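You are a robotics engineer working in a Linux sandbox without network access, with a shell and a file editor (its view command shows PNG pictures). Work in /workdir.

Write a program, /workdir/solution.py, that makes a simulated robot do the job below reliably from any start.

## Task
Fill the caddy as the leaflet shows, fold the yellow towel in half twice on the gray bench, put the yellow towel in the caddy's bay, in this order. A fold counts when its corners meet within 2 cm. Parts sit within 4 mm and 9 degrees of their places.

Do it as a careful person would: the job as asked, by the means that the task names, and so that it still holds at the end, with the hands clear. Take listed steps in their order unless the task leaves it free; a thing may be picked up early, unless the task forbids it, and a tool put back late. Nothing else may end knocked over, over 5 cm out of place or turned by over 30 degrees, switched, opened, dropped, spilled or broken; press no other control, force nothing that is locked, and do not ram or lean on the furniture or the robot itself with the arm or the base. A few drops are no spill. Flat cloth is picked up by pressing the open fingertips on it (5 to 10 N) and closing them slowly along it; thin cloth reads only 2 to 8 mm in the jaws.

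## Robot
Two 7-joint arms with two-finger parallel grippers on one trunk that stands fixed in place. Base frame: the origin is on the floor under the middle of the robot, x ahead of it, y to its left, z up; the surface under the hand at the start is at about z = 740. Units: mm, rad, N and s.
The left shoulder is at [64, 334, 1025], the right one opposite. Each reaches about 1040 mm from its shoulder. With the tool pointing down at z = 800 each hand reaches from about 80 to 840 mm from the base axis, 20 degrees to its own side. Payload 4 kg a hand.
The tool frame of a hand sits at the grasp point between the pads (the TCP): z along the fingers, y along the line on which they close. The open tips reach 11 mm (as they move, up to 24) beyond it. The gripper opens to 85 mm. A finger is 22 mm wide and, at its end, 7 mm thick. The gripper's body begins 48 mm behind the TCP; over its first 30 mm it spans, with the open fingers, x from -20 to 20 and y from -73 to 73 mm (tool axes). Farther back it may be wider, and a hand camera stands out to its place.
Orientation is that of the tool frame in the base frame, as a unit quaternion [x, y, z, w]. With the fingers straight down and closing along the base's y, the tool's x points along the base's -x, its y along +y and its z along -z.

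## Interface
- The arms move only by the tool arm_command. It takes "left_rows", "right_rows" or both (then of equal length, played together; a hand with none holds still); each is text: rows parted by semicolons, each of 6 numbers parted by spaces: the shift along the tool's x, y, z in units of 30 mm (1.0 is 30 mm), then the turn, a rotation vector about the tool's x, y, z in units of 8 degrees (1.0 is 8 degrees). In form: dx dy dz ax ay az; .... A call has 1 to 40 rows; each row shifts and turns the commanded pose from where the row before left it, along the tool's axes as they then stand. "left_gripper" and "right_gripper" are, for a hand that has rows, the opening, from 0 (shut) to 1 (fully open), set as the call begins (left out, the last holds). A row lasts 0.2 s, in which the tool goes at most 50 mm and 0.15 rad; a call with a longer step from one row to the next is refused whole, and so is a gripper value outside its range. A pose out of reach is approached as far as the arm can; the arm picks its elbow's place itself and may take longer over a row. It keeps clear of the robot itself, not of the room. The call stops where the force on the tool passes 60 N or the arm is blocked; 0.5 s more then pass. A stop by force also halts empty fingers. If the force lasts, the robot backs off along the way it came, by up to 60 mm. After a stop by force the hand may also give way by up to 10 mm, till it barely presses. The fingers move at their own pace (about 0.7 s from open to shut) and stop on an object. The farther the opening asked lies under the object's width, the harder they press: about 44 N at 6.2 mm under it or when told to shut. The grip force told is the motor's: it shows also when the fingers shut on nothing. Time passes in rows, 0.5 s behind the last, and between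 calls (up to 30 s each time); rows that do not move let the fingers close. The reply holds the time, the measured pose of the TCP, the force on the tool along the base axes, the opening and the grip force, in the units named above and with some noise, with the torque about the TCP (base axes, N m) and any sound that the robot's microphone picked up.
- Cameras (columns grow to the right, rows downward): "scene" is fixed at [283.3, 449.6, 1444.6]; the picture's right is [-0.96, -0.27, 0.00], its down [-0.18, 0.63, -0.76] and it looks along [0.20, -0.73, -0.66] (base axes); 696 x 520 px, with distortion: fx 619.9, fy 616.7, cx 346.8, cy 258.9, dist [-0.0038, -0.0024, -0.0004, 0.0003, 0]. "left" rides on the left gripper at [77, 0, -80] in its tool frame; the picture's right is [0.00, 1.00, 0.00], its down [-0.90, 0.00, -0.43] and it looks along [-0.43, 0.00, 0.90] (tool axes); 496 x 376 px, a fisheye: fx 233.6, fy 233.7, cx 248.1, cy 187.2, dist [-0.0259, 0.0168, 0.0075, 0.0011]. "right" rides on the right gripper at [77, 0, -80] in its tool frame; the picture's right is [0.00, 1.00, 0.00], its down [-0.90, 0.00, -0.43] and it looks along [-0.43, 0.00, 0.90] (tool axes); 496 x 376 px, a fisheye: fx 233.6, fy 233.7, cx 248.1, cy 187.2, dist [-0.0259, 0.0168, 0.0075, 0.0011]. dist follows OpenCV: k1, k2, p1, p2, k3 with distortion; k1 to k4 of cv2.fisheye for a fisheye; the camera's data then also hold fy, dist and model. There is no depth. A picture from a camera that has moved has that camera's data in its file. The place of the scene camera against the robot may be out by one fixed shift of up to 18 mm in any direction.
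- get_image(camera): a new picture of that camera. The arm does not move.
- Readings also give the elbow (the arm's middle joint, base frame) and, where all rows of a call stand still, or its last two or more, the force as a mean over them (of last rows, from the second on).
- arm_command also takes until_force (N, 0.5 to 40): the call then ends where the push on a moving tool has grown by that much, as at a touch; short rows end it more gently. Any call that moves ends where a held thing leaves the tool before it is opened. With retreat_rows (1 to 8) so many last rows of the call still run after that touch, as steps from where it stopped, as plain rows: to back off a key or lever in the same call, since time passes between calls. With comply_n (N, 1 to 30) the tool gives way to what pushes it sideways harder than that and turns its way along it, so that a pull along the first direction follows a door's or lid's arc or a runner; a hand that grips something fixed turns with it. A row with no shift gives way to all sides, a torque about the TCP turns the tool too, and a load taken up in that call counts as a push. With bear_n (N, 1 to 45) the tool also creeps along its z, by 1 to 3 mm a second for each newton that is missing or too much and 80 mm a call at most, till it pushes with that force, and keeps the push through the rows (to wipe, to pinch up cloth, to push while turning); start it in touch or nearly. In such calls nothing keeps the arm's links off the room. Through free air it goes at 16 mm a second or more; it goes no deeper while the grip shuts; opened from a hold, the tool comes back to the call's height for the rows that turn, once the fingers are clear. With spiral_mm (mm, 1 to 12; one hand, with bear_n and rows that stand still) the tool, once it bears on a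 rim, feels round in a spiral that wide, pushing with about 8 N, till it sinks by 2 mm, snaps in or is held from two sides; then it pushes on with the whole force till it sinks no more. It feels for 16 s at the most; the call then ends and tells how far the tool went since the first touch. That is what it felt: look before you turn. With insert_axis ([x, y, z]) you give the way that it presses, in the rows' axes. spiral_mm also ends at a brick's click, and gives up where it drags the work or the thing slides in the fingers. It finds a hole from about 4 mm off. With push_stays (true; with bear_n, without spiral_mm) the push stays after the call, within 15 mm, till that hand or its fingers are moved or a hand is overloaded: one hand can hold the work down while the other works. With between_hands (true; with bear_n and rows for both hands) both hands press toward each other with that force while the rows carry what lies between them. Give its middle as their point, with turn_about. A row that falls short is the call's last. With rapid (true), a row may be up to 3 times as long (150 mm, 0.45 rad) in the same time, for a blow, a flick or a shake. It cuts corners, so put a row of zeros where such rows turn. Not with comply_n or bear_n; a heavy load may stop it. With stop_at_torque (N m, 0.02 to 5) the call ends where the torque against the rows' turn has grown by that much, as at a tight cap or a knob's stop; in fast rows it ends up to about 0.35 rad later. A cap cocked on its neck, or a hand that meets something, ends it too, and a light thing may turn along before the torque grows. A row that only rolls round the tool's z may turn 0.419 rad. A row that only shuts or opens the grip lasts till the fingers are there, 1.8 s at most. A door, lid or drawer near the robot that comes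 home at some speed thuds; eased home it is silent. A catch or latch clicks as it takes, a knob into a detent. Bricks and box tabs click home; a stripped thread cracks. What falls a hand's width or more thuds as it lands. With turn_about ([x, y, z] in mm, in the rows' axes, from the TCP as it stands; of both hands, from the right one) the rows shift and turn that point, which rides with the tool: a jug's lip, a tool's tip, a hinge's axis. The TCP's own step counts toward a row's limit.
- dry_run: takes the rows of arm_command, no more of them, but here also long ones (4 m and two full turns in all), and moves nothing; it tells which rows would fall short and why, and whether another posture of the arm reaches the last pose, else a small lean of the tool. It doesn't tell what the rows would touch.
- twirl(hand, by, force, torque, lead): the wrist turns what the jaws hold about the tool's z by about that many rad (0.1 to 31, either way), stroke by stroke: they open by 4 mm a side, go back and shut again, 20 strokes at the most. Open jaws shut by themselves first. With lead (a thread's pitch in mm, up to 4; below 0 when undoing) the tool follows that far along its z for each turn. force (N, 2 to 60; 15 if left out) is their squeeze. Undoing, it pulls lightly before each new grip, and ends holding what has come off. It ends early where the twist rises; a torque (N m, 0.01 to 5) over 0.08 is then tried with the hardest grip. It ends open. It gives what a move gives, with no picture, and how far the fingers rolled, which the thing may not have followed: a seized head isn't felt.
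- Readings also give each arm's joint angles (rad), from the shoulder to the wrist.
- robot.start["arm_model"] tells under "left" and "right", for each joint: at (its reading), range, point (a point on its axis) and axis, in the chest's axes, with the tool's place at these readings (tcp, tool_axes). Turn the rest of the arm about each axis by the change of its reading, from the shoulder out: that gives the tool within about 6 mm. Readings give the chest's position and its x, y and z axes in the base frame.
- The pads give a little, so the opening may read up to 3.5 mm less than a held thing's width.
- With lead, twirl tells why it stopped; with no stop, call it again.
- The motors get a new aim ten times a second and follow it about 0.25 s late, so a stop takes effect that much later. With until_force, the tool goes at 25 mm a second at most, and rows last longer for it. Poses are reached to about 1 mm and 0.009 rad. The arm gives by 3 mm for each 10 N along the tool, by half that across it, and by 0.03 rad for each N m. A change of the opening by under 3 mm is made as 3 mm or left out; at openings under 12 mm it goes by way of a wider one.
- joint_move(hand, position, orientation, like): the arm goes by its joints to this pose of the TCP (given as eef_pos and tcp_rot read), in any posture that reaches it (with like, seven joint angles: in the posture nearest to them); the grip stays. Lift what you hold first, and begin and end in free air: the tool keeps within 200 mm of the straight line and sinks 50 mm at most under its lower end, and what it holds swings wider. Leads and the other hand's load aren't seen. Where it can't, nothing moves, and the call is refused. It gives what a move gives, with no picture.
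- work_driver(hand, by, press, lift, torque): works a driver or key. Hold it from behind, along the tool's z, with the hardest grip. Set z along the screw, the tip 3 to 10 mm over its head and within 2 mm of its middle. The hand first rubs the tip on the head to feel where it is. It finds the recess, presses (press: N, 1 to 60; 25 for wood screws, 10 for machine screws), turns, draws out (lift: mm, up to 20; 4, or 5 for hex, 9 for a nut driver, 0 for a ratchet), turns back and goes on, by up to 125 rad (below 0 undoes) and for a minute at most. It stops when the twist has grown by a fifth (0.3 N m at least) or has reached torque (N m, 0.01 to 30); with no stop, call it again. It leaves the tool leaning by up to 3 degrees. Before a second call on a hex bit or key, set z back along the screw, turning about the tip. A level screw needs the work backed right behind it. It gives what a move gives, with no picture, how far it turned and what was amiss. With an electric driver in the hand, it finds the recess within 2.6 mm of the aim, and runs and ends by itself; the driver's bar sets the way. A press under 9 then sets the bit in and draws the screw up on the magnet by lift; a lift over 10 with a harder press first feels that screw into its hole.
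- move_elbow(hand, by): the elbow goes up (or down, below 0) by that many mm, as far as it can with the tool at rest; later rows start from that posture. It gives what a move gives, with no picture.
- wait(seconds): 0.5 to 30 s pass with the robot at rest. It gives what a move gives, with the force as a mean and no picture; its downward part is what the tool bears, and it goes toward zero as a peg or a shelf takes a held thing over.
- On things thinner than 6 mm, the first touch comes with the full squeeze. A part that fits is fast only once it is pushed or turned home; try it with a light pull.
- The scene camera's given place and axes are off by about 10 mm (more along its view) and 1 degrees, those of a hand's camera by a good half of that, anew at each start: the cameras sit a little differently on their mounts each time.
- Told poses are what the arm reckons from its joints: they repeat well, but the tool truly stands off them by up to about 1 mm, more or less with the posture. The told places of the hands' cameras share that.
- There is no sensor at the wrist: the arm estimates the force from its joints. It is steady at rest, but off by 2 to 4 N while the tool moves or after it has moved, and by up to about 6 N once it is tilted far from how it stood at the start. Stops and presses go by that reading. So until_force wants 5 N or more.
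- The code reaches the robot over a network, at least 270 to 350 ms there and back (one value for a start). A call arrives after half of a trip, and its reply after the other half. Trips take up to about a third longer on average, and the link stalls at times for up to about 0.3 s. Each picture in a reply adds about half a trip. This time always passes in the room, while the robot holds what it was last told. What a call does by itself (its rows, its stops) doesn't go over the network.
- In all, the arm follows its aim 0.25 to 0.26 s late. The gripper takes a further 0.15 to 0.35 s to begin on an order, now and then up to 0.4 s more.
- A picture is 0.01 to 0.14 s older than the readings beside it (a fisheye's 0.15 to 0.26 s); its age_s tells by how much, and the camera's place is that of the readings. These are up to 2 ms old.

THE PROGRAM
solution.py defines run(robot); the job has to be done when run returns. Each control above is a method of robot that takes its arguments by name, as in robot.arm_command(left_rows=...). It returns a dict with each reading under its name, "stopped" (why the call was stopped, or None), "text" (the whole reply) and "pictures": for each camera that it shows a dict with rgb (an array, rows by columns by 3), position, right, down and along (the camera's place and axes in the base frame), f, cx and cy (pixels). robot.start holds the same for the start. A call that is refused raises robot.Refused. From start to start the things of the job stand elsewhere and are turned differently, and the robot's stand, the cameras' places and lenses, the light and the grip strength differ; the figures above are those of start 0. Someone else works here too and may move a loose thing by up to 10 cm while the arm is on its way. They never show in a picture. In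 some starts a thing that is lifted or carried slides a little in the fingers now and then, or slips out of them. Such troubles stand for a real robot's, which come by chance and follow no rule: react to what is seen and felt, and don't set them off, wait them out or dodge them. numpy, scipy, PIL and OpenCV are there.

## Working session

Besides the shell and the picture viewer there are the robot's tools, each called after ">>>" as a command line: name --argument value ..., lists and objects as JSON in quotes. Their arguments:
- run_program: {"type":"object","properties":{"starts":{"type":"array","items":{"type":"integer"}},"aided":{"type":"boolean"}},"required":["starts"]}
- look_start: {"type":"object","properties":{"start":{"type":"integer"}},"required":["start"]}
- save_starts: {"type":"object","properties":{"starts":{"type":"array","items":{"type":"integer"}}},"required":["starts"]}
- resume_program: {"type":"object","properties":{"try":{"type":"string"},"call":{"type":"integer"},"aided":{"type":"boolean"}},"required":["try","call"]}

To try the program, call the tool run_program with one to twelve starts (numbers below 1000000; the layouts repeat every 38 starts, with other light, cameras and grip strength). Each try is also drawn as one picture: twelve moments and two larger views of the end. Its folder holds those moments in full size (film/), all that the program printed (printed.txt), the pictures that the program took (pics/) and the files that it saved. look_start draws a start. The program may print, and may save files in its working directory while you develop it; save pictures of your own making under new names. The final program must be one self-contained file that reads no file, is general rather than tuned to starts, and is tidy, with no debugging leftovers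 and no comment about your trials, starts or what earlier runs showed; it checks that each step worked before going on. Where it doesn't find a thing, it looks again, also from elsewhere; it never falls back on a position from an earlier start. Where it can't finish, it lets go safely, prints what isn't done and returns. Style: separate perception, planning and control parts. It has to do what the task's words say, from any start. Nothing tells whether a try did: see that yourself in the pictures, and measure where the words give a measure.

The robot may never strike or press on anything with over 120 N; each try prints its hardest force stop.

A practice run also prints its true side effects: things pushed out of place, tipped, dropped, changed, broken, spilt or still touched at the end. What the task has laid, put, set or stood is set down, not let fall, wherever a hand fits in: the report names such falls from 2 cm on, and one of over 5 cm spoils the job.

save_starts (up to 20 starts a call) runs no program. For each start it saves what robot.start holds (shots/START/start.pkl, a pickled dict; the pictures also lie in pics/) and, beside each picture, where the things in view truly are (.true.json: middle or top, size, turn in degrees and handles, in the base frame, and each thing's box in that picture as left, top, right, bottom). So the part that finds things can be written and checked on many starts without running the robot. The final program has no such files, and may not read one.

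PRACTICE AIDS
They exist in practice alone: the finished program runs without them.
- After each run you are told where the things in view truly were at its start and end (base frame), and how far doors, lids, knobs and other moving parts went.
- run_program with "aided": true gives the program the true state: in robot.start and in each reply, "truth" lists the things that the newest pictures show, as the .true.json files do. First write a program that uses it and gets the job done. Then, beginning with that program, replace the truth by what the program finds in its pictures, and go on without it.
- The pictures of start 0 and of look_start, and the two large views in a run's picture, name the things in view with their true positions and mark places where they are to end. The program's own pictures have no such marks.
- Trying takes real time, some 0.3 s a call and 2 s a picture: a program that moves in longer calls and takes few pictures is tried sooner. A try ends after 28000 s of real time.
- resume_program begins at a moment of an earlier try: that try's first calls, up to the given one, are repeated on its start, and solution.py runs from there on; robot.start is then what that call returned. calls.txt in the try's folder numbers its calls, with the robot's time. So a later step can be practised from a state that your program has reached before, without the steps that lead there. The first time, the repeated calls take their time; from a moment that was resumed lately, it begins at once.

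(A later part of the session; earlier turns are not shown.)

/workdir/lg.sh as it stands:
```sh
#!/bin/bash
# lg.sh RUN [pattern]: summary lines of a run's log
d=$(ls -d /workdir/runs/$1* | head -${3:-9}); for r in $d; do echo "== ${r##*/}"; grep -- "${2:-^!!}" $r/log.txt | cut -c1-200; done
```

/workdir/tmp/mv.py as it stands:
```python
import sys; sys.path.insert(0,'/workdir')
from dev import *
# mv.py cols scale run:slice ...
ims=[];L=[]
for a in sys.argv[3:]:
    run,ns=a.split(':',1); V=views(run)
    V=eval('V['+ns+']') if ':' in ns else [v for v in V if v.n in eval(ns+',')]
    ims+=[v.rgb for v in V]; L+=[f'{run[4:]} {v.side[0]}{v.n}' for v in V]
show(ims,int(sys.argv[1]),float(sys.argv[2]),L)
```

>>> run_program --starts '[58,69,67,43]' --aided true

```text
start 58: the program ran to its end; ended at 515 s after 214 calls; force stops 0; side effects: none; picture: runs/061_start58/film.png
truly, at the start (base frame, mm): green caddy middle [454.0, -315.0, 755.0], turned -78.0 degrees; bamboo rib middle [493.0, -580.0, 776.0], turned -90.0 degrees; blue rib middle [536.0, -580.0, 776.0], turned -90.0 degrees; red rib middle [450.0, -580.0, 776.0], turned -90.0 degrees; slip jar middle [343.0, -708.0, 765.0], turned -147.0 degrees; texture roller middle [453.0, -701.0, 750.0], turned 0.0 degrees; round stamp middle [603.0, -609.0, 766.0], turned 127.0 degrees; square stamp middle [457.0, -757.0, 766.0], turned 46.0 degrees; slip brush middle [260.0, -540.0, 819.0], turned -90.0 degrees; yellow towel middle [486.0, -85.0, 759.0], its own corners [[446.0, -88.0, 741.0], [412.0, -11.0, 768.0], [545.0, -75.0, 741.0], [538.0, -183.0, 741.0]], 22% lying open; gray bench top [585.0, -270.0, 740.0], turned -90.0 degrees; caddy's bay top [507.0, -304.0, 746.0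], turned -78.0 degrees; drying board middle [395.0, -580.0, 754.0], turned -90.0 degrees; throwing kit leaflet middle [781.0, -279.0, 873.0], turned -86.0 degrees
truly, at the end (base frame, mm): green caddy middle [454.0, -316.0, 755.0], turned -78.0 degrees; bamboo rib middle [493.0, -580.0, 776.0], turned -90.0 degrees; blue rib middle [536.0, -580.0, 776.0], turned -90.0 degrees; red rib middle [450.0, -580.0, 776.0], turned -90.0 degrees; slip jar middle [343.0, -708.0, 765.0], turned -147.0 degrees; texture roller middle [453.0, -701.0, 750.0], turned 0.0 degrees; round stamp middle [603.0, -609.0, 766.0], turned 127.0 degrees; square stamp middle [457.0, -757.0, 766.0], turned 46.0 degrees; slip brush middle [260.0, -540.0, 819.0], turned -90.0 degrees; yellow towel middle [512.0, -299.0, 751.0], its own corners [[574.0, -223.0, 762.0], [575.0, -223.0, 750.0], [583.0, -223.0, 747.0], [572.0, -225.0, 763.0]], 26% lying open; gray bench top [585.0, -270.0, 740.0], turned -90.0 degrees; caddy's bay top [507.0, -304.0, 746.0], turned -78.0 degrees; drying board middle [395.0, -580.0, 754.0], turned -90.0 degrees; throwing kit leaflet middle [781.0, -279.0, 873.0], turned -86.0 degrees
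DONE 20 [[137,65,22],[138,65,10],[146,63,7],[134,63,23]]

start 69: the program ran to its end; ended at 364 s after 151 calls; force stops 0; side effects: none; picture: runs/061_start69/film.png
truly, at the start (base frame, mm): green caddy middle [423.0, -220.0, 755.0], turned -80.0 degrees; bamboo rib middle [505.0, -544.0, 776.0], turned -86.0 degrees; blue rib middle [548.0, -541.0, 776.0], turned -86.0 degrees; red rib middle [462.0, -547.0, 776.0], turned -86.0 degrees; slip jar middle [479.0, -683.0, 758.0], turned 9.0 degrees; texture roller middle [716.0, -555.0, 773.0], turned -173.0 degrees; round stamp middle [541.0, -466.0, 775.0], turned -26.0 degrees; square stamp middle [198.0, -506.0, 766.0], turned -170.0 degrees; slip brush middle [269.0, -521.0, 819.0], turned -86.0 degrees; yellow towel middle [405.0, 1.0, 761.0], its own corners [[376.0, -7.0, 741.0], [318.0, 50.0, 767.0], [482.0, 25.0, 742.0], [468.0, -82.0, 741.0]], 24% lying open; gray bench top [585.0, -220.0, 740.0], turned -90.0 degrees; caddy's bay top [477.0, -211.0, 746.0], turned -80.0 degrees; drying board middle [407.0, -551.0, 754.0], turned -86.0 degrees
truly, at the end (base frame, mm): green caddy middle [423.0, -220.0, 755.0], turned -80.0 degrees; bamboo rib middle [505.0, -544.0, 776.0], turned -86.0 degrees; blue rib middle [548.0, -541.0, 776.0], turned -86.0 degrees; red rib middle [462.0, -547.0, 776.0], turned -86.0 degrees; slip jar middle [479.0, -683.0, 758.0], turned 9.0 degrees; texture roller middle [716.0, -555.0, 773.0], turned -173.0 degrees; round stamp middle [541.0, -466.0, 775.0], turned -26.0 degrees; square stamp middle [198.0, -506.0, 766.0], turned -170.0 degrees; slip brush middle [269.0, -521.0, 819.0], turned -86.0 degrees; yellow towel middle [479.0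, -213.0, 752.0], its own corners [[544.0, -141.0, 755.0], [539.0, -135.0, 751.0], [544.0, -136.0, 749.0], [541.0, -141.0, 747.0]], 24% lying open; gray bench top [585.0, -220.0, 740.0], turned -90.0 degrees; caddy's bay top [477.0, -211.0, 746.0], turned -80.0 degrees; throwing kit leaflet middle [776.0, -205.0, 873.0], turned -100.0 degrees; drying board middle [407.0, -551.0, 754.0], turned -86.0 degrees
DONE 9 [[132,57,15],[128,64,11],[133,62,9],[129,58,7]]

start 67: the program ran to its end; ended at 430 s after 171 calls; force stops 0; side effects: none; picture: runs/061_start67/film.png
truly, at the start (base frame, mm): green caddy middle [567.0, -318.0, 755.0], turned -116.0 degrees; bamboo rib middle [645.0, -627.0, 776.0], turned -90.0 degrees; blue rib middle [688.0, -627.0, 776.0], turned -90.0 degrees; red rib middle [602.0, -628.0, 776.0], turned -90.0 degrees; slip jar middle [687.0, -754.0, 765.0], turned 57.0 degrees; texture roller middle [440.0, -809.0, 773.0], turned -88.0 degrees; round stamp middle [481.0, -757.0, 766.0], turned -131.0 degrees; square stamp middle [556.0, -750.0, 766.0], turned 15.0 degrees; slip brush middle [412.0, -589.0, 819.0], turned -90.0 degrees; yellow towel middle [582.0, -113.0, 758.0], its own corners [[531.0, -104.0, 741.0], [510.0, -28.0, 764.0], [614.0, -115.0, 741.0], [567.0, -177.0, 742.0]], 24% lying open; gray bench top [735.0, -320.0, 740.0], turned -90.0 degrees; caddy's bay top [617.0, -342.0, 746.0], turned -116.0 degrees; drying board middle [547.0, -628.0, 754.0], turned -90.0 degrees
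truly, at the end (base frame, mm): green caddy middle [567.0, -318.0, 755.0], turned -116.0 degrees; bamboo rib middle [645.0, -627.0, 776.0], turned -90.0 degrees; blue rib middle [688.0, -627.0, 776.0], turned -90.0 degrees; red rib middle [602.0, -628.0, 776.0], turned -90.0 degrees; slip jar middle [687.0, -754.0, 765.0], turned 57.0 degrees; texture roller middle [440.0, -809.0, 773.0], turned -88.0 degrees; round stamp middle [481.0, -757.0, 766.0], turned -131.0 degrees; square stamp middle [556.0, -750.0, 766.0], turned 15.0 degrees; slip brush middle [412.0, -589.0, 819.0], turned -90.0 degrees; yellow towel middle [624.0, -341.0, 753.0], its own corners [[722.0, -307.0, 748.0], [719.0, -310.0, 747.0], [722.0, -341.0, 747.0], [717.0, -321.0, 752.0]], 26% lying open; gray bench top [735.0, -320.0, 740.0], turned -90.0 degrees; caddy's bay top [617.0, -342.0, 746.0], turned -116.0 degrees; drying board middle [547.0, -628.0, 754.0], turned -90.0 degrees; throwing kit leaflet middle [890.0, -308.0, 873.0], turned -89.0 degrees
DONE 34 [[135,76,8],[134,72,7],[150,46,7],[137,61,12]]

start 43: the program ran to its end; ended at 433 s after 185 calls; force stops 0; side effects: none; picture: runs/061_start43/film.png
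truly, at the start (base frame, mm): green caddy middle [455.0, -274.0, 755.0], turned -82.0 degrees; bamboo rib middle [543.0, -580.0, 776.0], turned -90.0 degrees; blue rib middle [586.0, -580.0, 776.0], turned -90.0 degrees; red rib middle [500.0, -580.0, 776.0], turned -90.0 degrees; slip jar middle [363.0, -728.0, 765.0], turned -51.0 degrees; texture roller middle [680.0, -628.0, 773.0], turned 26.0 degrees; round stamp middle [386.0, -512.0, 775.0], turned 152.0 degrees; square stamp middle [285.0, -644.0, 775.0], turned -102.0 degrees; slip brush middle [310.0, -540.0, 819.0], turned -90.0 degrees; yellow towel middle [522.0, -87.0, 763.0], its own corners [[495.0, -69.0, 742.0], [464.0, -14.0, 766.0], [562.0, -104.0, 765.0], [510.0, -174.0, 776.0]], 18% lying open; gray bench top [635.0, -270.0, 740.0], turned -90.0 degrees; caddy's bay top [509.0, -267.0, 746.0], turned -82.0 degrees; drying board middle [445.0, -580.0, 754.0], turned -90.0 degrees; throwing kit leaflet middle [826.0, -273.0, 873.0], turned -94.0 degrees
truly, at the end (base frame, mm): green caddy middle [455.0, -274.0, 755.0], turned -82.0 degrees; bamboo rib middle [543.0, -580.0, 776.0], turned -90.0 degrees; blue rib middle [586.0, -580.0, 776.0], turned -90.0 degrees; red rib middle [500.0, -580.0, 776.0], turned -90.0 degrees; slip jar middle [363.0, -728.0, 765.0], turned -51.0 degrees; texture roller middle [680.0, -628.0, 773.0], turned 26.0 degrees; round stamp middle [386.0, -512.0, 775.0], turned 152.0 degrees; square stamp middle [285.0, -644.0, 775.0], turned -102.0 degrees; slip brush middle [310.0, -540.0, 819.0], turned -90.0 degrees; yellow towel middle [511.0, -266.0, 753.0], its own corners [[568.0, -189.0, 750.0], [574.0, -188.0, 749.0], [580.0, -191.0, 749.0], [557.0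, -176.0, 747.0]], 26% lying open; gray bench top [635.0, -270.0, 740.0], turned -90.0 degrees; caddy's bay top [509.0, -267.0, 746.0], turned -82.0 degrees; drying board middle [445.0, -580.0, 754.0], turned -90.0 degrees; throwing kit leaflet middle [826.0, -273.0, 873.0], turned -94.0 degrees
DONE 28 [[124,68,10],[131,68,9],[136,64,9],[115,82,7]]
```

```bash
cd /workdir; ./lg.sh 061 | grep -v "tip \|caught" | cut -c1-190
```

```text
== 061_start43
!!   look#20 area 0.18 cut 0 flaws [184,236] C [[215,-1,2],[184,54,26],[282,-36,25],[230,-106,36]]
!! STEP fetch #20 t45.4
!!   look#22 area 0.16 cut 0 flaws [184,247] C [[215,-1,2],[184,54,26],[282,-36,25],[230,-106,36]]
!!   pinch r w3.8 at[201,33] corner 7
!!   look#34 area 0.32 cut 0 flaws [264,48] C [[281,88,1],[357,69,15],[214,148,1],[102,197,4]]
!! STEP open_out #34 t77.2
!!   pinch r w2.4 at[79,168] corner 33
!!   look#70 area 0.52 cut 49 flaws [236,66] C [[104,233,1],[290,400,33],[133,185,1],[308,-2,7]]
!!   pinch r w2.4 at[117,228] corner 6
!!     taut#79 d249 w1.8/2.4 top [[0,123,21],[-1,-131,0]] low [[-45,139,-243],[-2,-124,-284]]
!!   look#85 area 0.87 cut 0 flaws [7,19] C [[320,13,19],[347,248,26],[72,332,2],[18,40,1]]
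!! STEP lay_anew #85 t202.6
!!   pinch l w2.4 at[106,311] corner 21 r w2.4 at[56,49] corner 23
!!     taut#96 d274 w2.4/2.4 top [[-9,149,-11],[-3,-150,-18]] low [[16,136,-268],[21,-138,-259]]
!!   panel#102 f0 m0.52 [456,92] 1 L [282.6 282.1] W [296.1 288.8] stray [2,2,2,2] blunt [3,2,2,1] C [[-142,-145,1],[-141,145,1],[115,146,7],[110,-147,3]] [252,256,290,293]
!! STEP fold_sheet #102 t247.2
!!   pinch l w2.4 at[190,293] corner 81 r w2.4 at[194,26] corner 78
!!     pinched#109 w2.4/2.4 [[-138,-147,1],[-141,145,1],[80,146,8],[77,-146,3]]
!!     hang#110 w2.4/2.4 [[-1,-143,47],[2,138,42],[5,147,35],[6,-145,34]]
!!   panel#116 f1 m0.32 [475,56] 28 L [294.3 294.8] W [155.7 156.6] stray [2,1,1,2] blunt [3,3,2,3] C [[-146,78,1],[146,77,2],[148,76,1],[-148,76,1]] [3,3]
!! STEP fold_strip #116 t283.1
!!   pinch r w3.1 at[227,64] corner 195
!!     ridge#123 w37.1/3.1 [[-145,72,1],[142,74,2],[144,71,1],[-147,70,1]]
!!   pinch l w2.1 at[171,170] corner 126
!!     smoothed#135 w37.1/3.1 [[-127,84,1],[133,76,1],[144,71,1],[-145,73,1]]
!!     ridge#137 w37.1/3.1 [[-126,82,1],[134,74,1],[144,68,1],[-145,70,1]]
!!   pinch l w2.8 at[172,169] corner 115
!!     smoothed#147 w36.8/3.1 [[-134,74,1],[116,81,1],[132,78,1],[-148,64,1]]
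!!     ridge#149 w36.8/3.1 [[-131,68,1],[115,77,1],[132,74,1],[-146,57,1]]
!!   pinch l w3.5 at[171,169] corner 104
!!     pinched#155 w3.5/3.1 [[-109,78,1],[100,82,1],[118,81,1],[-125,69,1]]
!!     hang#156 w3.5/3.1 [[-21,84,60],[3,94,63],[-12,93,52],[-6,76,41]]
!!   panel#164 f2 m1.78 [429,50] -7 L [160.4 146.4] W [153.6 161.9] stray [13,13,2,2] blunt [1,18,1,3] C [[-67,74,2],[-55,84,1],[-64,83,1],[-82,67,1]] [31]
!! STEP stow #164 t387.9
!!   pinch r w10.1 at[135,119] corner 96
!!     held#173 w10.1/33 31 [[-69,66,-8],[-60,79,-10],[-66,76,-9],[-82,57,-10]]
!!     unpleated#179 28 [[-100,68,-65],[-100,74,-66],[-96,79,-66],[-114,59,-68]]
!!   panel#183 f2 m2.56 [508,-265] 11 L [162.6 166.2] W [158.  131.4] stray [15,8,8,14] blunt [18,2,9,7] C [[74,63,10],[80,63,9],[85,58,9],[66,78,7]] [28]
!! DONE 28 [[124,68,10],[131,68,9],[136,64,9],[115,82,7]]
!!   panel#185 f2 m2.49 [508,-265] 11 L [163.2 165.7] W [158.2 131.2] stray [15,8,6,14] blunt [18,2,9,7] C [[74,63,10],[80,63,9],[85,59,9],[66,78,7]] [28]
!!   bay L [158.2 131.2] W [165.7 163.2] [14,15,8,6] [7,18,2,9]
== 061_start58
!!   look#20 area 0.22 cut 0 flaws [167,186] C [[166,-20,1],[132,57,28],[265,-7,1],[258,-115,1]]
!! STEP open_out #20 t43.7
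!!   pinch r w3.1 at[150,40] corner 36
!!   look#56 area 0.49 cut 65 flaws [269,27] C [[100,190,4],[282,12,12],[100,219,1],[290,389,52]]
!!   MISS#62 op42.0 r w0.0 lean2
!!   pinch r w2.0 at[115,186] corner 14
!!     taut#71 d304 w1.1/1.7 top [[0,135,37],[0,-145,12]] low [[-29,-130,-19],[0,-148,-235]]
!!   look#77 area 0.49 cut 0 flaws [51,21] C [[317,30,4],[72,20,15],[365,37,6],[327,301,28]]
!! STEP open_out #77 t174.5
!!   pinch r w3.6 at[92,40] corner 11
!!   look#116 area 0.50 cut 95 flaws [58,24] C [[87,164,1],[301,-1,16],[99,192,1],[289,390,42]]
!!   pinch r w2.5 at[103,161] corner 7
!!     taut#124 d305 w0.8/2.5 top [[-1,139,28],[-1,-159,0]] low [[68,85,-244],[15,-140,-258]]
!!   look#130 area 0.84 cut 0 flaws [74,21] C [[319,15,16],[39,26,1],[131,294,1],[340,301,4]]
!! STEP lay_anew #130 t302.4
!!   pinch l w2.5 at[52,66] corner 33 r w2.5 at[312,54] corner 33
!!     taut#141 d270 w2.5/2.5 top [[-6,145,-30],[-12,-147,-27]] low [[2,143,-255],[-7,-150,-250]]
!!   panel#147 f0 m0.36 [463,85] 0 L [266.9 266.7] W [296.7 292.8] stray [3,1,3,2] blunt [1,2,1,1] C [[90,-142,11],[92,144,10],[-133,147,3],[-131,-148,9]] [221,225,286,295]
!! STEP fold_sheet #147 t355.1
!!   pinch l w2.5 at[207,287] corner 50 r w2.5 at[207,17] corner 49
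!!     pinched#156 w2.5/2.5 [[49,-141,11],[49,144,10],[-139,149,3],[-139,-148,9]]
!!     hang#157 w2.5/2.5 [[-2,-144,35],[16,140,39],[-11,151,41],[-22,-145,42]]
!!   panel#163 f1 m0.58 [477,57] 28 L [294.4 297.2] W [157.3 155.5] stray [3,3,3,3] blunt [1,2,1,4] C [[-146,76,7],[145,74,3],[148,78,7],[-148,74,14]] [6,8]
!! STEP fold_strip #163 t396.5
!!   pinch r w3.6 at[230,65] corner 193
!!     ridge#172 w37.5/3.6 [[-144,69,7],[142,71,3],[146,73,8],[-145,67,14]]
!!   pinch l w5.6 at[172,171] corner 132
!!     pinched#181 w5.6/3.6 [[-132,81,7],[130,81,4],[135,83,8],[-133,80,13]]
!!     hang#182 w5.3/3.6 [[-20,79,33],[-7,79,32],[6,82,31],[-28,76,36]]
!!   panel#190 f2 m0.44 [424,45] 2 L [150.3 147.8] W [154.6 154. ] stray [2,1,3,2] blunt [1,2,1,2] C [[-72,74,16],[-70,74,2],[-62,81,1],[-72,72,21]] [24]
!! STEP stow #190 t462.2
!!     patted [16,2,1,21] [1,1,0,2] [13,1,1,17] 20
!!   pinch r w8.4 at[127,113] corner 96
!!     held#201 w8.4/20 20 [[-59,75,2],[-58,75,-11],[-48,82,-11],[-60,75,3]]
!!     unpleated#208 20 [[-96,81,-58],[-96,82,-70],[-94,90,-73],[-95,79,-57]]
!!   panel#212 f2 m1.31 [510,-303] 6 L [154.2 156.8] W [149.2 142.3] stray [2,4,3,4] blunt [1,1,3,5] C [[73,72,22],[74,72,10],[82,71,7],[70,70,23]] [20]
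!! DONE 20 [[137,65,22],[138,65,10],[146,63,7],[134,63,23]]
!!   panel#214 f2 m1.38 [510,-303] 6 L [153.8 157.3] W [149.7 142.5] stray [1,4,3,4] blunt [2,1,3,5] C [[73,72,22],[74,72,10],[82,71,7],[71,70,23]] [20]
!!   bay L [149.7 142.5] W [157.3 153.8] [4,1,4,3] [5,2,1,3]
== 061_start67
!!   look#20 area 0.25 cut 0 flaws [177,175] C [[189,5,1],[168,81,24],[272,-6,1],[225,-68,2]]
!! STEP open_out #20 t47.2
!!   pinch r w3.2 at[178,59] corner 24
!!   look#68 area 0.55 cut 103 flaws [227,41] C [[95,197,5],[306,-5,7],[145,218,2],[291,401,34]]
!!   pinch r w2.0 at[109,194] corner 22
!!     taut#77 d290 w1.6/2.3 top [[-1,150,25],[0,-147,22]] low [[3,29,-205],[10,-127,-264]]
!!   look#83 area 0.75 cut 0 flaws [93,15] C [[325,4,1],[39,50,3],[115,164,1],[310,292,5]]
!! STEP lay_anew #83 t196.2
!!   pinch l w2.3 at[56,88] corner 32 r w2.3 at[317,46] corner 34
!!     taut#94 d274 w2.3/2.3 top [[-3,146,-31],[-7,-149,-28]] low [[-8,143,-254],[25,-139,-252]]
!!   panel#100 f0 m0.39 [529,46] 3 L [265.4 266.5] W [294.8 291.2] stray [2,2,3,2] blunt [1,1,4,1] C [[84,-147,3],[90,144,6],[-131,147,1],[-134,-150,1]] [219,221,290,297]
!! STEP fold_sheet #100 t251.3
!!   pinch l w2.3 at[204,290] corner 48 r w2.3 at[218,22] corner 48
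!!     pinched#109 w2.3/2.3 [[46,-147,3],[47,143,6],[-139,148,1],[-139,-151,1]]
!!     hang#110 w2.0/2.3 [[7,-150,36],[4,140,36],[-19,148,40],[-1,-143,41]]
!!   panel#116 f1 m0.88 [538,16] 28 L [295.7 296.2] W [154.9 159. ] stray [4,4,6,5] blunt [1,6,0,9] C [[-152,73,1],[143,76,1],[149,76,6],[-148,75,1]] [4,7]
!! STEP fold_strip #116 t296.2
!!   pinch r w3.2 at[228,65] corner 195
!!     ridge#125 w37.3/3.2 [[-149,66,1],[143,72,1],[148,70,6],[-145,69,1]]
!!   pinch l w2.3 at[172,172] corner 126
!!     smoothed#135 w36.7/3.2 [[-147,70,1],[144,71,1],[125,89,6],[-137,75,2]]
!!     ridge#137 w36.7/3.2 [[-146,67,1],[142,68,1],[124,87,6],[-136,72,2]]
!!   pinch l w3.6 at[172,171] corner 116
!!     pinched#143 w3.6/3.2 [[-127,79,1],[131,76,1],[117,91,6],[-113,84,2]]
!!     hang#144 w3.6/3.2 [[-8,82,33],[-6,82,35],[3,96,51],[-8,85,56]]
!!   panel#152 f2 m1.71 [490,9] -4 L [159.8 148.2] W [152.8 158.1] stray [12,11,3,3] blunt [3,14,3,3] C [[-83,67,2],[-80,66,1],[-59,83,1],[-65,76,3]] [29]
!! STEP stow #152 t381.7
!!   pinch r w5.6 at[133,120] corner 97
!!     held#158 w5.6/38 31 [[-77,70,-8],[-72,69,-9],[-50,85,-10],[-61,76,-7]]
!!     unpleated#165 34 [[-109,80,-72],[-105,78,-73],[-79,94,-73],[-95,81,-68]]
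!!   panel#169 f2 m2.02 [621,-338] -28 L [159.  162.1] W [149.5 147.3] stray [8,6,5,9] blunt [10,6,9,5] C [[74,76,8],[73,72,7],[90,46,7],[76,61,12]] [34]
!! DONE 34 [[135,76,8],[134,72,7],[150,46,7],[137,61,12]]
!!   panel#171 f2 m2.00 [621,-339] -28 L [159.7 162. ] W [149.6 147.3] stray [8,6,5,10] blunt [11,6,9,4] C [[74,76,8],[73,72,7],[90,46,7],[76,61,12]] [34]
!!   bay L [149.6 147.3] W [162.  159.7] [10,8,6,5] [4,11,6,9]
== 061_start69
!!   look#20 area 0.23 cut 0 flaws [197,187] C [[96,37,1],[38,94,27],[202,69,2],[188,-38,1]]
!! STEP open_out #20 t44.6
!!   pinch r w4.5 at[65,76] corner 16
!!   look#54 area 0.47 cut 35 flaws [67,30] C [[101,183,16],[321,10,10],[259,129,1],[288,401,36]]
!!   pinch r w2.4 at[114,178] corner 12
!!     taut#63 d303 w1.5/2.4 top [[0,150,25],[0,-162,5]] low [[-24,138,-267],[22,-167,-261]]
!!   panel#69 f0 m1.04 [462,116] 1 L [294.7 287. ] W [306.6 311.5] stray [2,3,5,7] blunt [1,2,5,3] C [[138,-154,15],[-144,-158,1],[-144,160,1],[151,157,1]] [283,295,311,318]
!! STEP lay_anew #69 t160.4
!!   pinch l w2.4 at[74,302] corner 34 r w2.4 at[80,14] corner 34
!!     taut#83 d297 w2.4/2.4 top [[-12,160,-25],[-3,-159,-30]] low [[7,158,-238],[5,-156,-237]]
!!   panel#89 f0 m0.56 [473,123] -1 L [250.8 246.7] W [314.2 311.4] stray [2,2,2,1] blunt [1,2,0,2] C [[-123,-157,7],[83,-157,4],[80,158,3],[-128,158,2]] [206,208,315,316]
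!! STEP fold_sheet #89 t213.7
!!   pinch l w2.4 at[218,309] corner 47 r w2.7 at[211,23] corner 47
!!     pinched#96 w2.4/2.7 [[-123,-163,5],[45,-154,4],[44,157,3],[-132,155,2]]
!!     hang#97 w2.4/2.4 [[-5,-160,40],[8,-156,35],[0,157,32],[-11,156,37]]
!!   panel#103 f1 m0.83 [478,77] 28 L [315.2 314.3] W [146.4 145.1] stray [6,5,3,2] blunt [3,7,5,1] C [[-160,66,10],[-159,68,1],[159,73,1],[157,72,3]] [3,9]
!! STEP fold_strip #103 t251.2
!!   pinch r w3.3 at[227,65] corner 192
!!     ridge#113 w37.2/3.3 [[-157,58,11],[-156,60,1],[155,67,1],[153,65,3]]
!!   pinch l w4.8 at[177,163] corner 143
!!     pinched#119 w4.8/3.3 [[-141,76,10],[-140,77,1],[145,75,1],[144,75,3]]
!!     hang#120 w4.5/3.3 [[-17,85,45],[-10,78,36],[-8,82,34],[-5,74,36]]
!!   panel#128 f2 m0.35 [421,71] 1 L [159.2 157.1] W [144.5 143.3] stray [2,2,2,2] blunt [4,3,4,2] C [[-77,72,12],[-80,70,6],[-77,74,2],[-71,67,1]] [13]
!! STEP stow #128 t311.1
!!     patted [12,6,2,1] [2,1,1,0] [9,4,2,1] 12
!!   pinch r w7.5 at[128,115] corner 92
!!     held#139 w7.5/25 8 [[-58,76,-4],[-64,73,-7],[-62,77,-9],[-57,71,-10]]
!!     unpleated#145 9 [[-92,78,-64],[-99,74,-68],[-97,78,-70],[-92,75,-72]]
!!   panel#149 f2 m0.91 [477,-214] 6 L [144.8 152.7] W [142.4 146.6] stray [2,6,5,6] blunt [3,3,7,8] C [[75,65,15],[70,72,11],[75,70,9],[72,66,7]] [9]
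!! DONE 9 [[132,57,15],[128,64,11],[133,62,9],[129,58,7]]
!!   panel#151 f2 m0.91 [477,-214] 6 L [144.8 152.3] W [142.3 146.7] stray [2,6,5,5] blunt [3,3,7,8] C [[75,65,15],[70,72,11],[75,70,9],[72,66,7]] [9]
!!   bay L [142.3 146.7] W [152.3 144.8] [5,2,6,5] [8,3,3,7]
```

```bash
cd /workdir; python3 tmp/mv.py 3 1.0 061_start43:124,138,164 061_start58:173,190 061_start67:126,152 061_start69:114,128
```

```text
(no output)
```

View /workdir/tmp/m.png

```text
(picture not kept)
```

```bash
cd /workdir; sed -n '/STEP fold_strip/,/hang#/p' runs/061_start43/log.txt | cut -c1-170 | head -40;  sed -n '/STEP fold_strip/,/hang#/p' runs/061_start58/log.txt | cut -c1-170
```

```text
!! STEP fold_strip #116 t283.1
  #117 arm_c t288.7 r671 r[510.1  -7.5 836.7] F[ 1.1 -1.7 -0.9] w42.3/0 q[ 0.2  1.4 -0.4  1.  -1.4] {'right_gripper': 0.49} 
  #118 arm_c t289.8 r671 r[509.4  -7.5 814.7] F[ 1.7  0.2 -0.6] w42.3/0 q[ 0.2  1.4 -0.4  0.9 -1.4] {'right_gripper': 0.49} 
  #119 arm_c t292.6 r674 r[509.4  -7.8 769.4] F[ 0.4 -0.4 -0.8] w42.3/0 q[ 0.2  1.5 -0.4  0.8 -1.3] {'until_force': 13} 
  #120 arm_c t294.7 r678 r[510.1  -6.2 764.7] F[-1.1 -2.5 10.3] w42.7/2 q[ 0.2  1.5 -0.4  0.8 -1.3] {'bear_n': 10} 
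  #121 arm_c t298.1 r693 r[510.3  -4.3 766.6] F[ 0.1 -0.4  9.1] w3.1/36 q[ 0.2  1.5 -0.4  0.8 -1.3] {'bear_n': 10, 'right_gripper': 0.0} 
  #122 arm_c t299.2 r698 r[508.8  -6.6 773.1] F[ 0.8 -1.  -0.2] w3.1/37 q[ 0.2  1.5 -0.4  0.9 -1.3]  
!!   pinch r w3.1 at[227,64] corner 195
  #123 arm_c t302.1 r708 l[450.7 102.9 836.2] F[ 0.9  0.4 -0.5] w37.1/0 q[ 0.4  1.8 -0.4  0.8 -2.2] {'left_gripper': 0.44} 
!!     ridge#123 w37.1/3.1 [[-145,72,1],[142,74,2],[144,71,1],[-147,70,1]]
#124 img left
  #125 arm_c t303.9 r715 l[450.7 102.9 815.4] F[-0.8  2.9 -0.6] w37.1/0 q[ 0.4  1.9 -0.4  0.7 -2.2] {'left_gripper': 0.44} 
  #126 arm_c t306.7 r723 l[450.7 103.3 770.1] F[-0.3  1.2 -0.1] w37.1/0 q[ 0.4  1.9 -0.5  0.6 -2.2] {'until_force': 13} 
  #127 arm_c t308.8 r729 l[451.2 102.8 765.4] F[-1.7 -0.2  8.8] w37.4/0 q[ 0.3  1.9 -0.5  0.6 -2.1] {'bear_n': 10} 
  #128 arm_c t314.8 r750 l[452.5 101.4 766.7] F[-2.3 -0.2 10. ] w2.8/9 q[ 0.3  1.9 -0.5  0.6 -2.1] {'bear_n': 10, 'left_gripper': 0.0} 
  #129 arm_c t317.2 r758 l[452.6 101.6 767.7] F[0.2 1.2 0.6] w5.2/0 q[ 0.3  1.9 -0.5  0.6 -2.1] {'left_gripper': 0.05} 
  #130 arm_c t318.8 r765 l[452.5 101.5 766.7] F[ 0.4 -1.4 10. ] w2.4/37 q[ 0.3  1.9 -0.5  0.6 -2.1] {'left_gripper': 0.0} 
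  #131 arm_c t319.9 r770 l[450.8 102.6 774.3] F[ 0.   0.7 -2.2] w2.1/37 q[ 0.4  1.9 -0.5  0.6 -2.1]  
!!   pinch l w2.1 at[171,170] corner 126
  #132 arm_c t321.6 r776 l[450.6 102.9 767.3] F[-0.3  0.   2.4] w2.1/37 q[ 0.4  1.9 -0.5  0.6 -2.1] {'until_force': 10} stopped in row 2 (left hand): the force on the too
  #133 arm_c t323.6 r786 l[450.6 102.8 767. ] F[-1.6  0.2  6.2] w2.1/37 q[ 0.4  1.9 -0.5  0.6 -2.1] {'bear_n': 7} 
  #134 arm_c t325.3 r793 l[451.2 102.9 765.8] F[-0.1  1.2  2.6] w37.1/0 q[ 0.4  1.9 -0.5  0.6 -2.1] {'bear_n': 7, 'left_gripper': 0.44} 
  #135 arm_c t326.9 r799 l[451.2 103.2 834.9] F[ 0.2  0.4 -2.5] w37.1/0 q[ 0.4  1.8 -0.4  0.7 -2.2]  
!!     smoothed#135 w37.1/3.1 [[-127,84,1],[133,76,1],[144,71,1],[-145,73,1]]
  #136 arm_c t328.1 r804 r[508.4  -6.2 788.7] F[ 0.  -0.6 -1.9] w3.1/37 q[ 0.2  1.5 -0.4  0.9 -1.3]  
  #137 arm_c t329.6 r811 l[450.5 102.4 836.4] F[-0.5  0.8 -1.1] w37.1/0 q[ 0.4  1.8 -0.4  0.8 -2.2] {'left_gripper': 0.44} 
!!     ridge#137 w37.1/3.1 [[-126,82,1],[134,74,1],[144,68,1],[-145,70,1]]
#138 img left
  #139 arm_c t331.2 r819 l[450.  102.1 815. ] F[ 0.1  1.5 -0.6] w37.1/0 q[ 0.4  1.9 -0.4  0.7 -2.2] {'left_gripper': 0.44} 
  #140 arm_c t334.0 r831 l[449.7 102.6 770.4] F[-0.2  1.3  0.4] w37.1/0 q[ 0.4  1.9 -0.5  0.6 -2.1] {'until_force': 13} 
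  #141 arm_c t336.1 r841 l[450.7 101.7 765.2] F[-1.7 -0.4 10.5] w37.4/1 q[ 0.4  1.9 -0.5  0.6 -2.1] {'bear_n': 10} 
  #142 arm_c t342.1 r861 l[452.5 101.3 766.7] F[-2.  -0.4 11.2] w3.1/15 q[ 0.4  1.9 -0.5  0.6 -2.1] {'bear_n': 10, 'left_gripper': 0.0} 
  #143 arm_c t343.2 r865 l[451.1 101.9 774.9] F[ 1.2 -2.6 -1.8] w2.8/14 q[ 0.4  1.9 -0.5  0.6 -2.1]  
!!   pinch l w2.8 at[172,169] corner 115
  #144 arm_c t344.8 r871 l[451.3 100.7 768.1] F[ 1.3 -0.3  3. ] w2.8/14 q[ 0.4  1.9 -0.5  0.6 -2.1] {'until_force': 10} stopped in row 2 (left hand): the force on the too
  #145 arm_c t347.0 r877 l[451.4 100.6 767.6] F[-1.  -0.5  6.7] w2.8/15 q[ 0.4  1.9 -0.5  0.6 -2.1] {'bear_n': 7} 
  #146 arm_c t348.8 r884 l[451.5 101.1 765.6] F[0.6 0.2 2.8] w36.8/0 q[ 0.4  1.9 -0.5  0.6 -2.1] {'bear_n': 7, 'left_gripper': 0.44} 
  #147 arm_c t350.4 r890 l[450.7 100.9 834.1] F[ 0.7  0.3 -1.1] w36.8/0 q[ 0.4  1.8 -0.4  0.7 -2.2]  
!!     smoothed#147 w36.8/3.1 [[-134,74,1],[116,81,1],[132,78,1],[-148,64,1]]
  #148 arm_c t351.6 r895 r[508.4  -5.3 803.4] F[ 0.9 -1.1 -0.9] w3.1/37 q[ 0.2  1.4 -0.4  0.9 -1.4]  
!! STEP fold_strip #163 t396.5
  #164 arm_c t401.9 r938 r[511.6  -6.7 836.1] F[ 1.5 -0.4  2.9] w42.3/0 q[ 0.   1.4 -0.2  1.  -1.5] {'right_gripper': 0.49} 
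  #165 arm_c t402.9 r939 r[511.   -6.7 815.1] F[-0.1 -1.2  2. ] w42.3/0 q[ 0.   1.4 -0.2  0.9 -1.5] {'right_gripper': 0.49} 
  #166 arm_c t405.7 r942 r[511.4  -6.9 769.3] F[0.8 0.  1.6] w42.3/0 q[ 0.   1.5 -0.2  0.8 -1.5] {'until_force': 13} 
  #167 arm_c t407.7 r946 r[511.8  -5.7 764.4] F[ 0.1 -2.1 10. ] w42.8/2 q[ 0.   1.5 -0.2  0.8 -1.5] {'bear_n': 10} 
  #168 arm_c t413.7 r970 r[511.3  -5.  766.6] F[-0.1 -2.5 10.8] w4.8/6 q[ 0.   1.5 -0.2  0.8 -1.5] {'bear_n': 10, 'right_gripper': 0.0} 
  #169 arm_c t415.6 r976 r[511.2  -5.1 766.9] F[ 1.1 -1.3  1.4] w5.3/0 q[ 0.   1.5 -0.2  0.8 -1.5] {'right_gripper': 0.05} 
  #170 arm_c t417.1 r982 r[511.7  -4.9 766.2] F[-0.5 -1.2 10.3] w3.6/20 q[ 0.   1.5 -0.2  0.8 -1.5] {'right_gripper': 0.0} 
  #171 arm_c t418.2 r987 r[511.2  -5.7 774.1] F[0.9 0.3 1.1] w3.6/21 q[ 0.   1.4 -0.2  0.8 -1.5]  
!!   pinch r w3.6 at[230,65] corner 193
  #172 arm_c t421.1 r1005 l[452.3 103.8 837.4] F[-0.4  1.2 -1.1] w37.5/0 q[ 0.4  1.8 -0.4  0.8 -2.2] {'left_gripper': 0.44} 
!!     ridge#172 w37.5/3.6 [[-144,69,7],[142,71,3],[146,73,8],[-145,67,14]]
#173 img left
  #174 arm_c t422.5 r1015 l[452.  104.1 815.1] F[-0.3 -0.4 -0.2] w37.5/0 q[ 0.4  1.9 -0.4  0.7 -2.2] {'left_gripper': 0.44} 
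  #175 arm_c t425.3 r1033 l[451.5 104.7 770.5] F[0.6 1.2 1. ] w37.5/0 q[ 0.4  1.9 -0.5  0.6 -2.1] {'until_force': 13} 
  #176 arm_c t427.2 r1045 l[452.2 104.  765.6] F[-0.8  3.2 10.3] w38.1/1 q[ 0.4  1.9 -0.5  0.6 -2.1] {'bear_n': 10} 
  #177 arm_c t433.2 r1079 l[454.1 103.2 766.7] F[0.2 1.4 9.8] w6.7/11 q[ 0.4  1.9 -0.5  0.6 -2.1] {'bear_n': 10, 'left_gripper': 0.0} 
  #178 arm_c t434.6 r1087 l[459.1 106.  767.1] F[1.8 0.1 5.9] w19.3/1 q[ 0.3  1.7 -0.5  0.9 -2. ] {'left_gripper': 0.21} 
  #179 arm_c t436.4 r1101 l[458.6 106.3 767.9] F[ 0.2 -0.7  7.6] w5.6/15 q[ 0.3  1.7 -0.5  0.9 -2. ] {'left_gripper': 0.0} 
  #180 arm_c t437.6 r1109 l[454.  102.  767.6] F[ 0.3 -1.8 11.4] w5.6/16 q[ 0.4  1.9 -0.5  0.6 -2.1]  
  #181 arm_c t438.6 r1116 l[451.5 104.2 776. ] F[-2.  -0.6 -0.5] w5.6/16 q[ 0.4  1.9 -0.5  0.6 -2.1]  
!!   pinch l w5.6 at[172,171] corner 132
!!     pinched#181 w5.6/3.6 [[-132,81,7],[130,81,4],[135,83,8],[-133,80,13]]
  #182 arm_c t444.0 r1167 l[245.1 101.7 929. ] F[-0.3  0.8 -0.9] w5.3/14 q[ 0.3  2.  -0.4  1.2 -1.9] r[244.7 -25.2 928.4] F[1.1 1.4 2. ] w3.6/21 q[ 0.1  1.9 -0.4  1.2 -2.
!!     hang#182 w5.3/3.6 [[-20,79,33],[-7,79,32],[6,82,31],[-28,76,36]]
```

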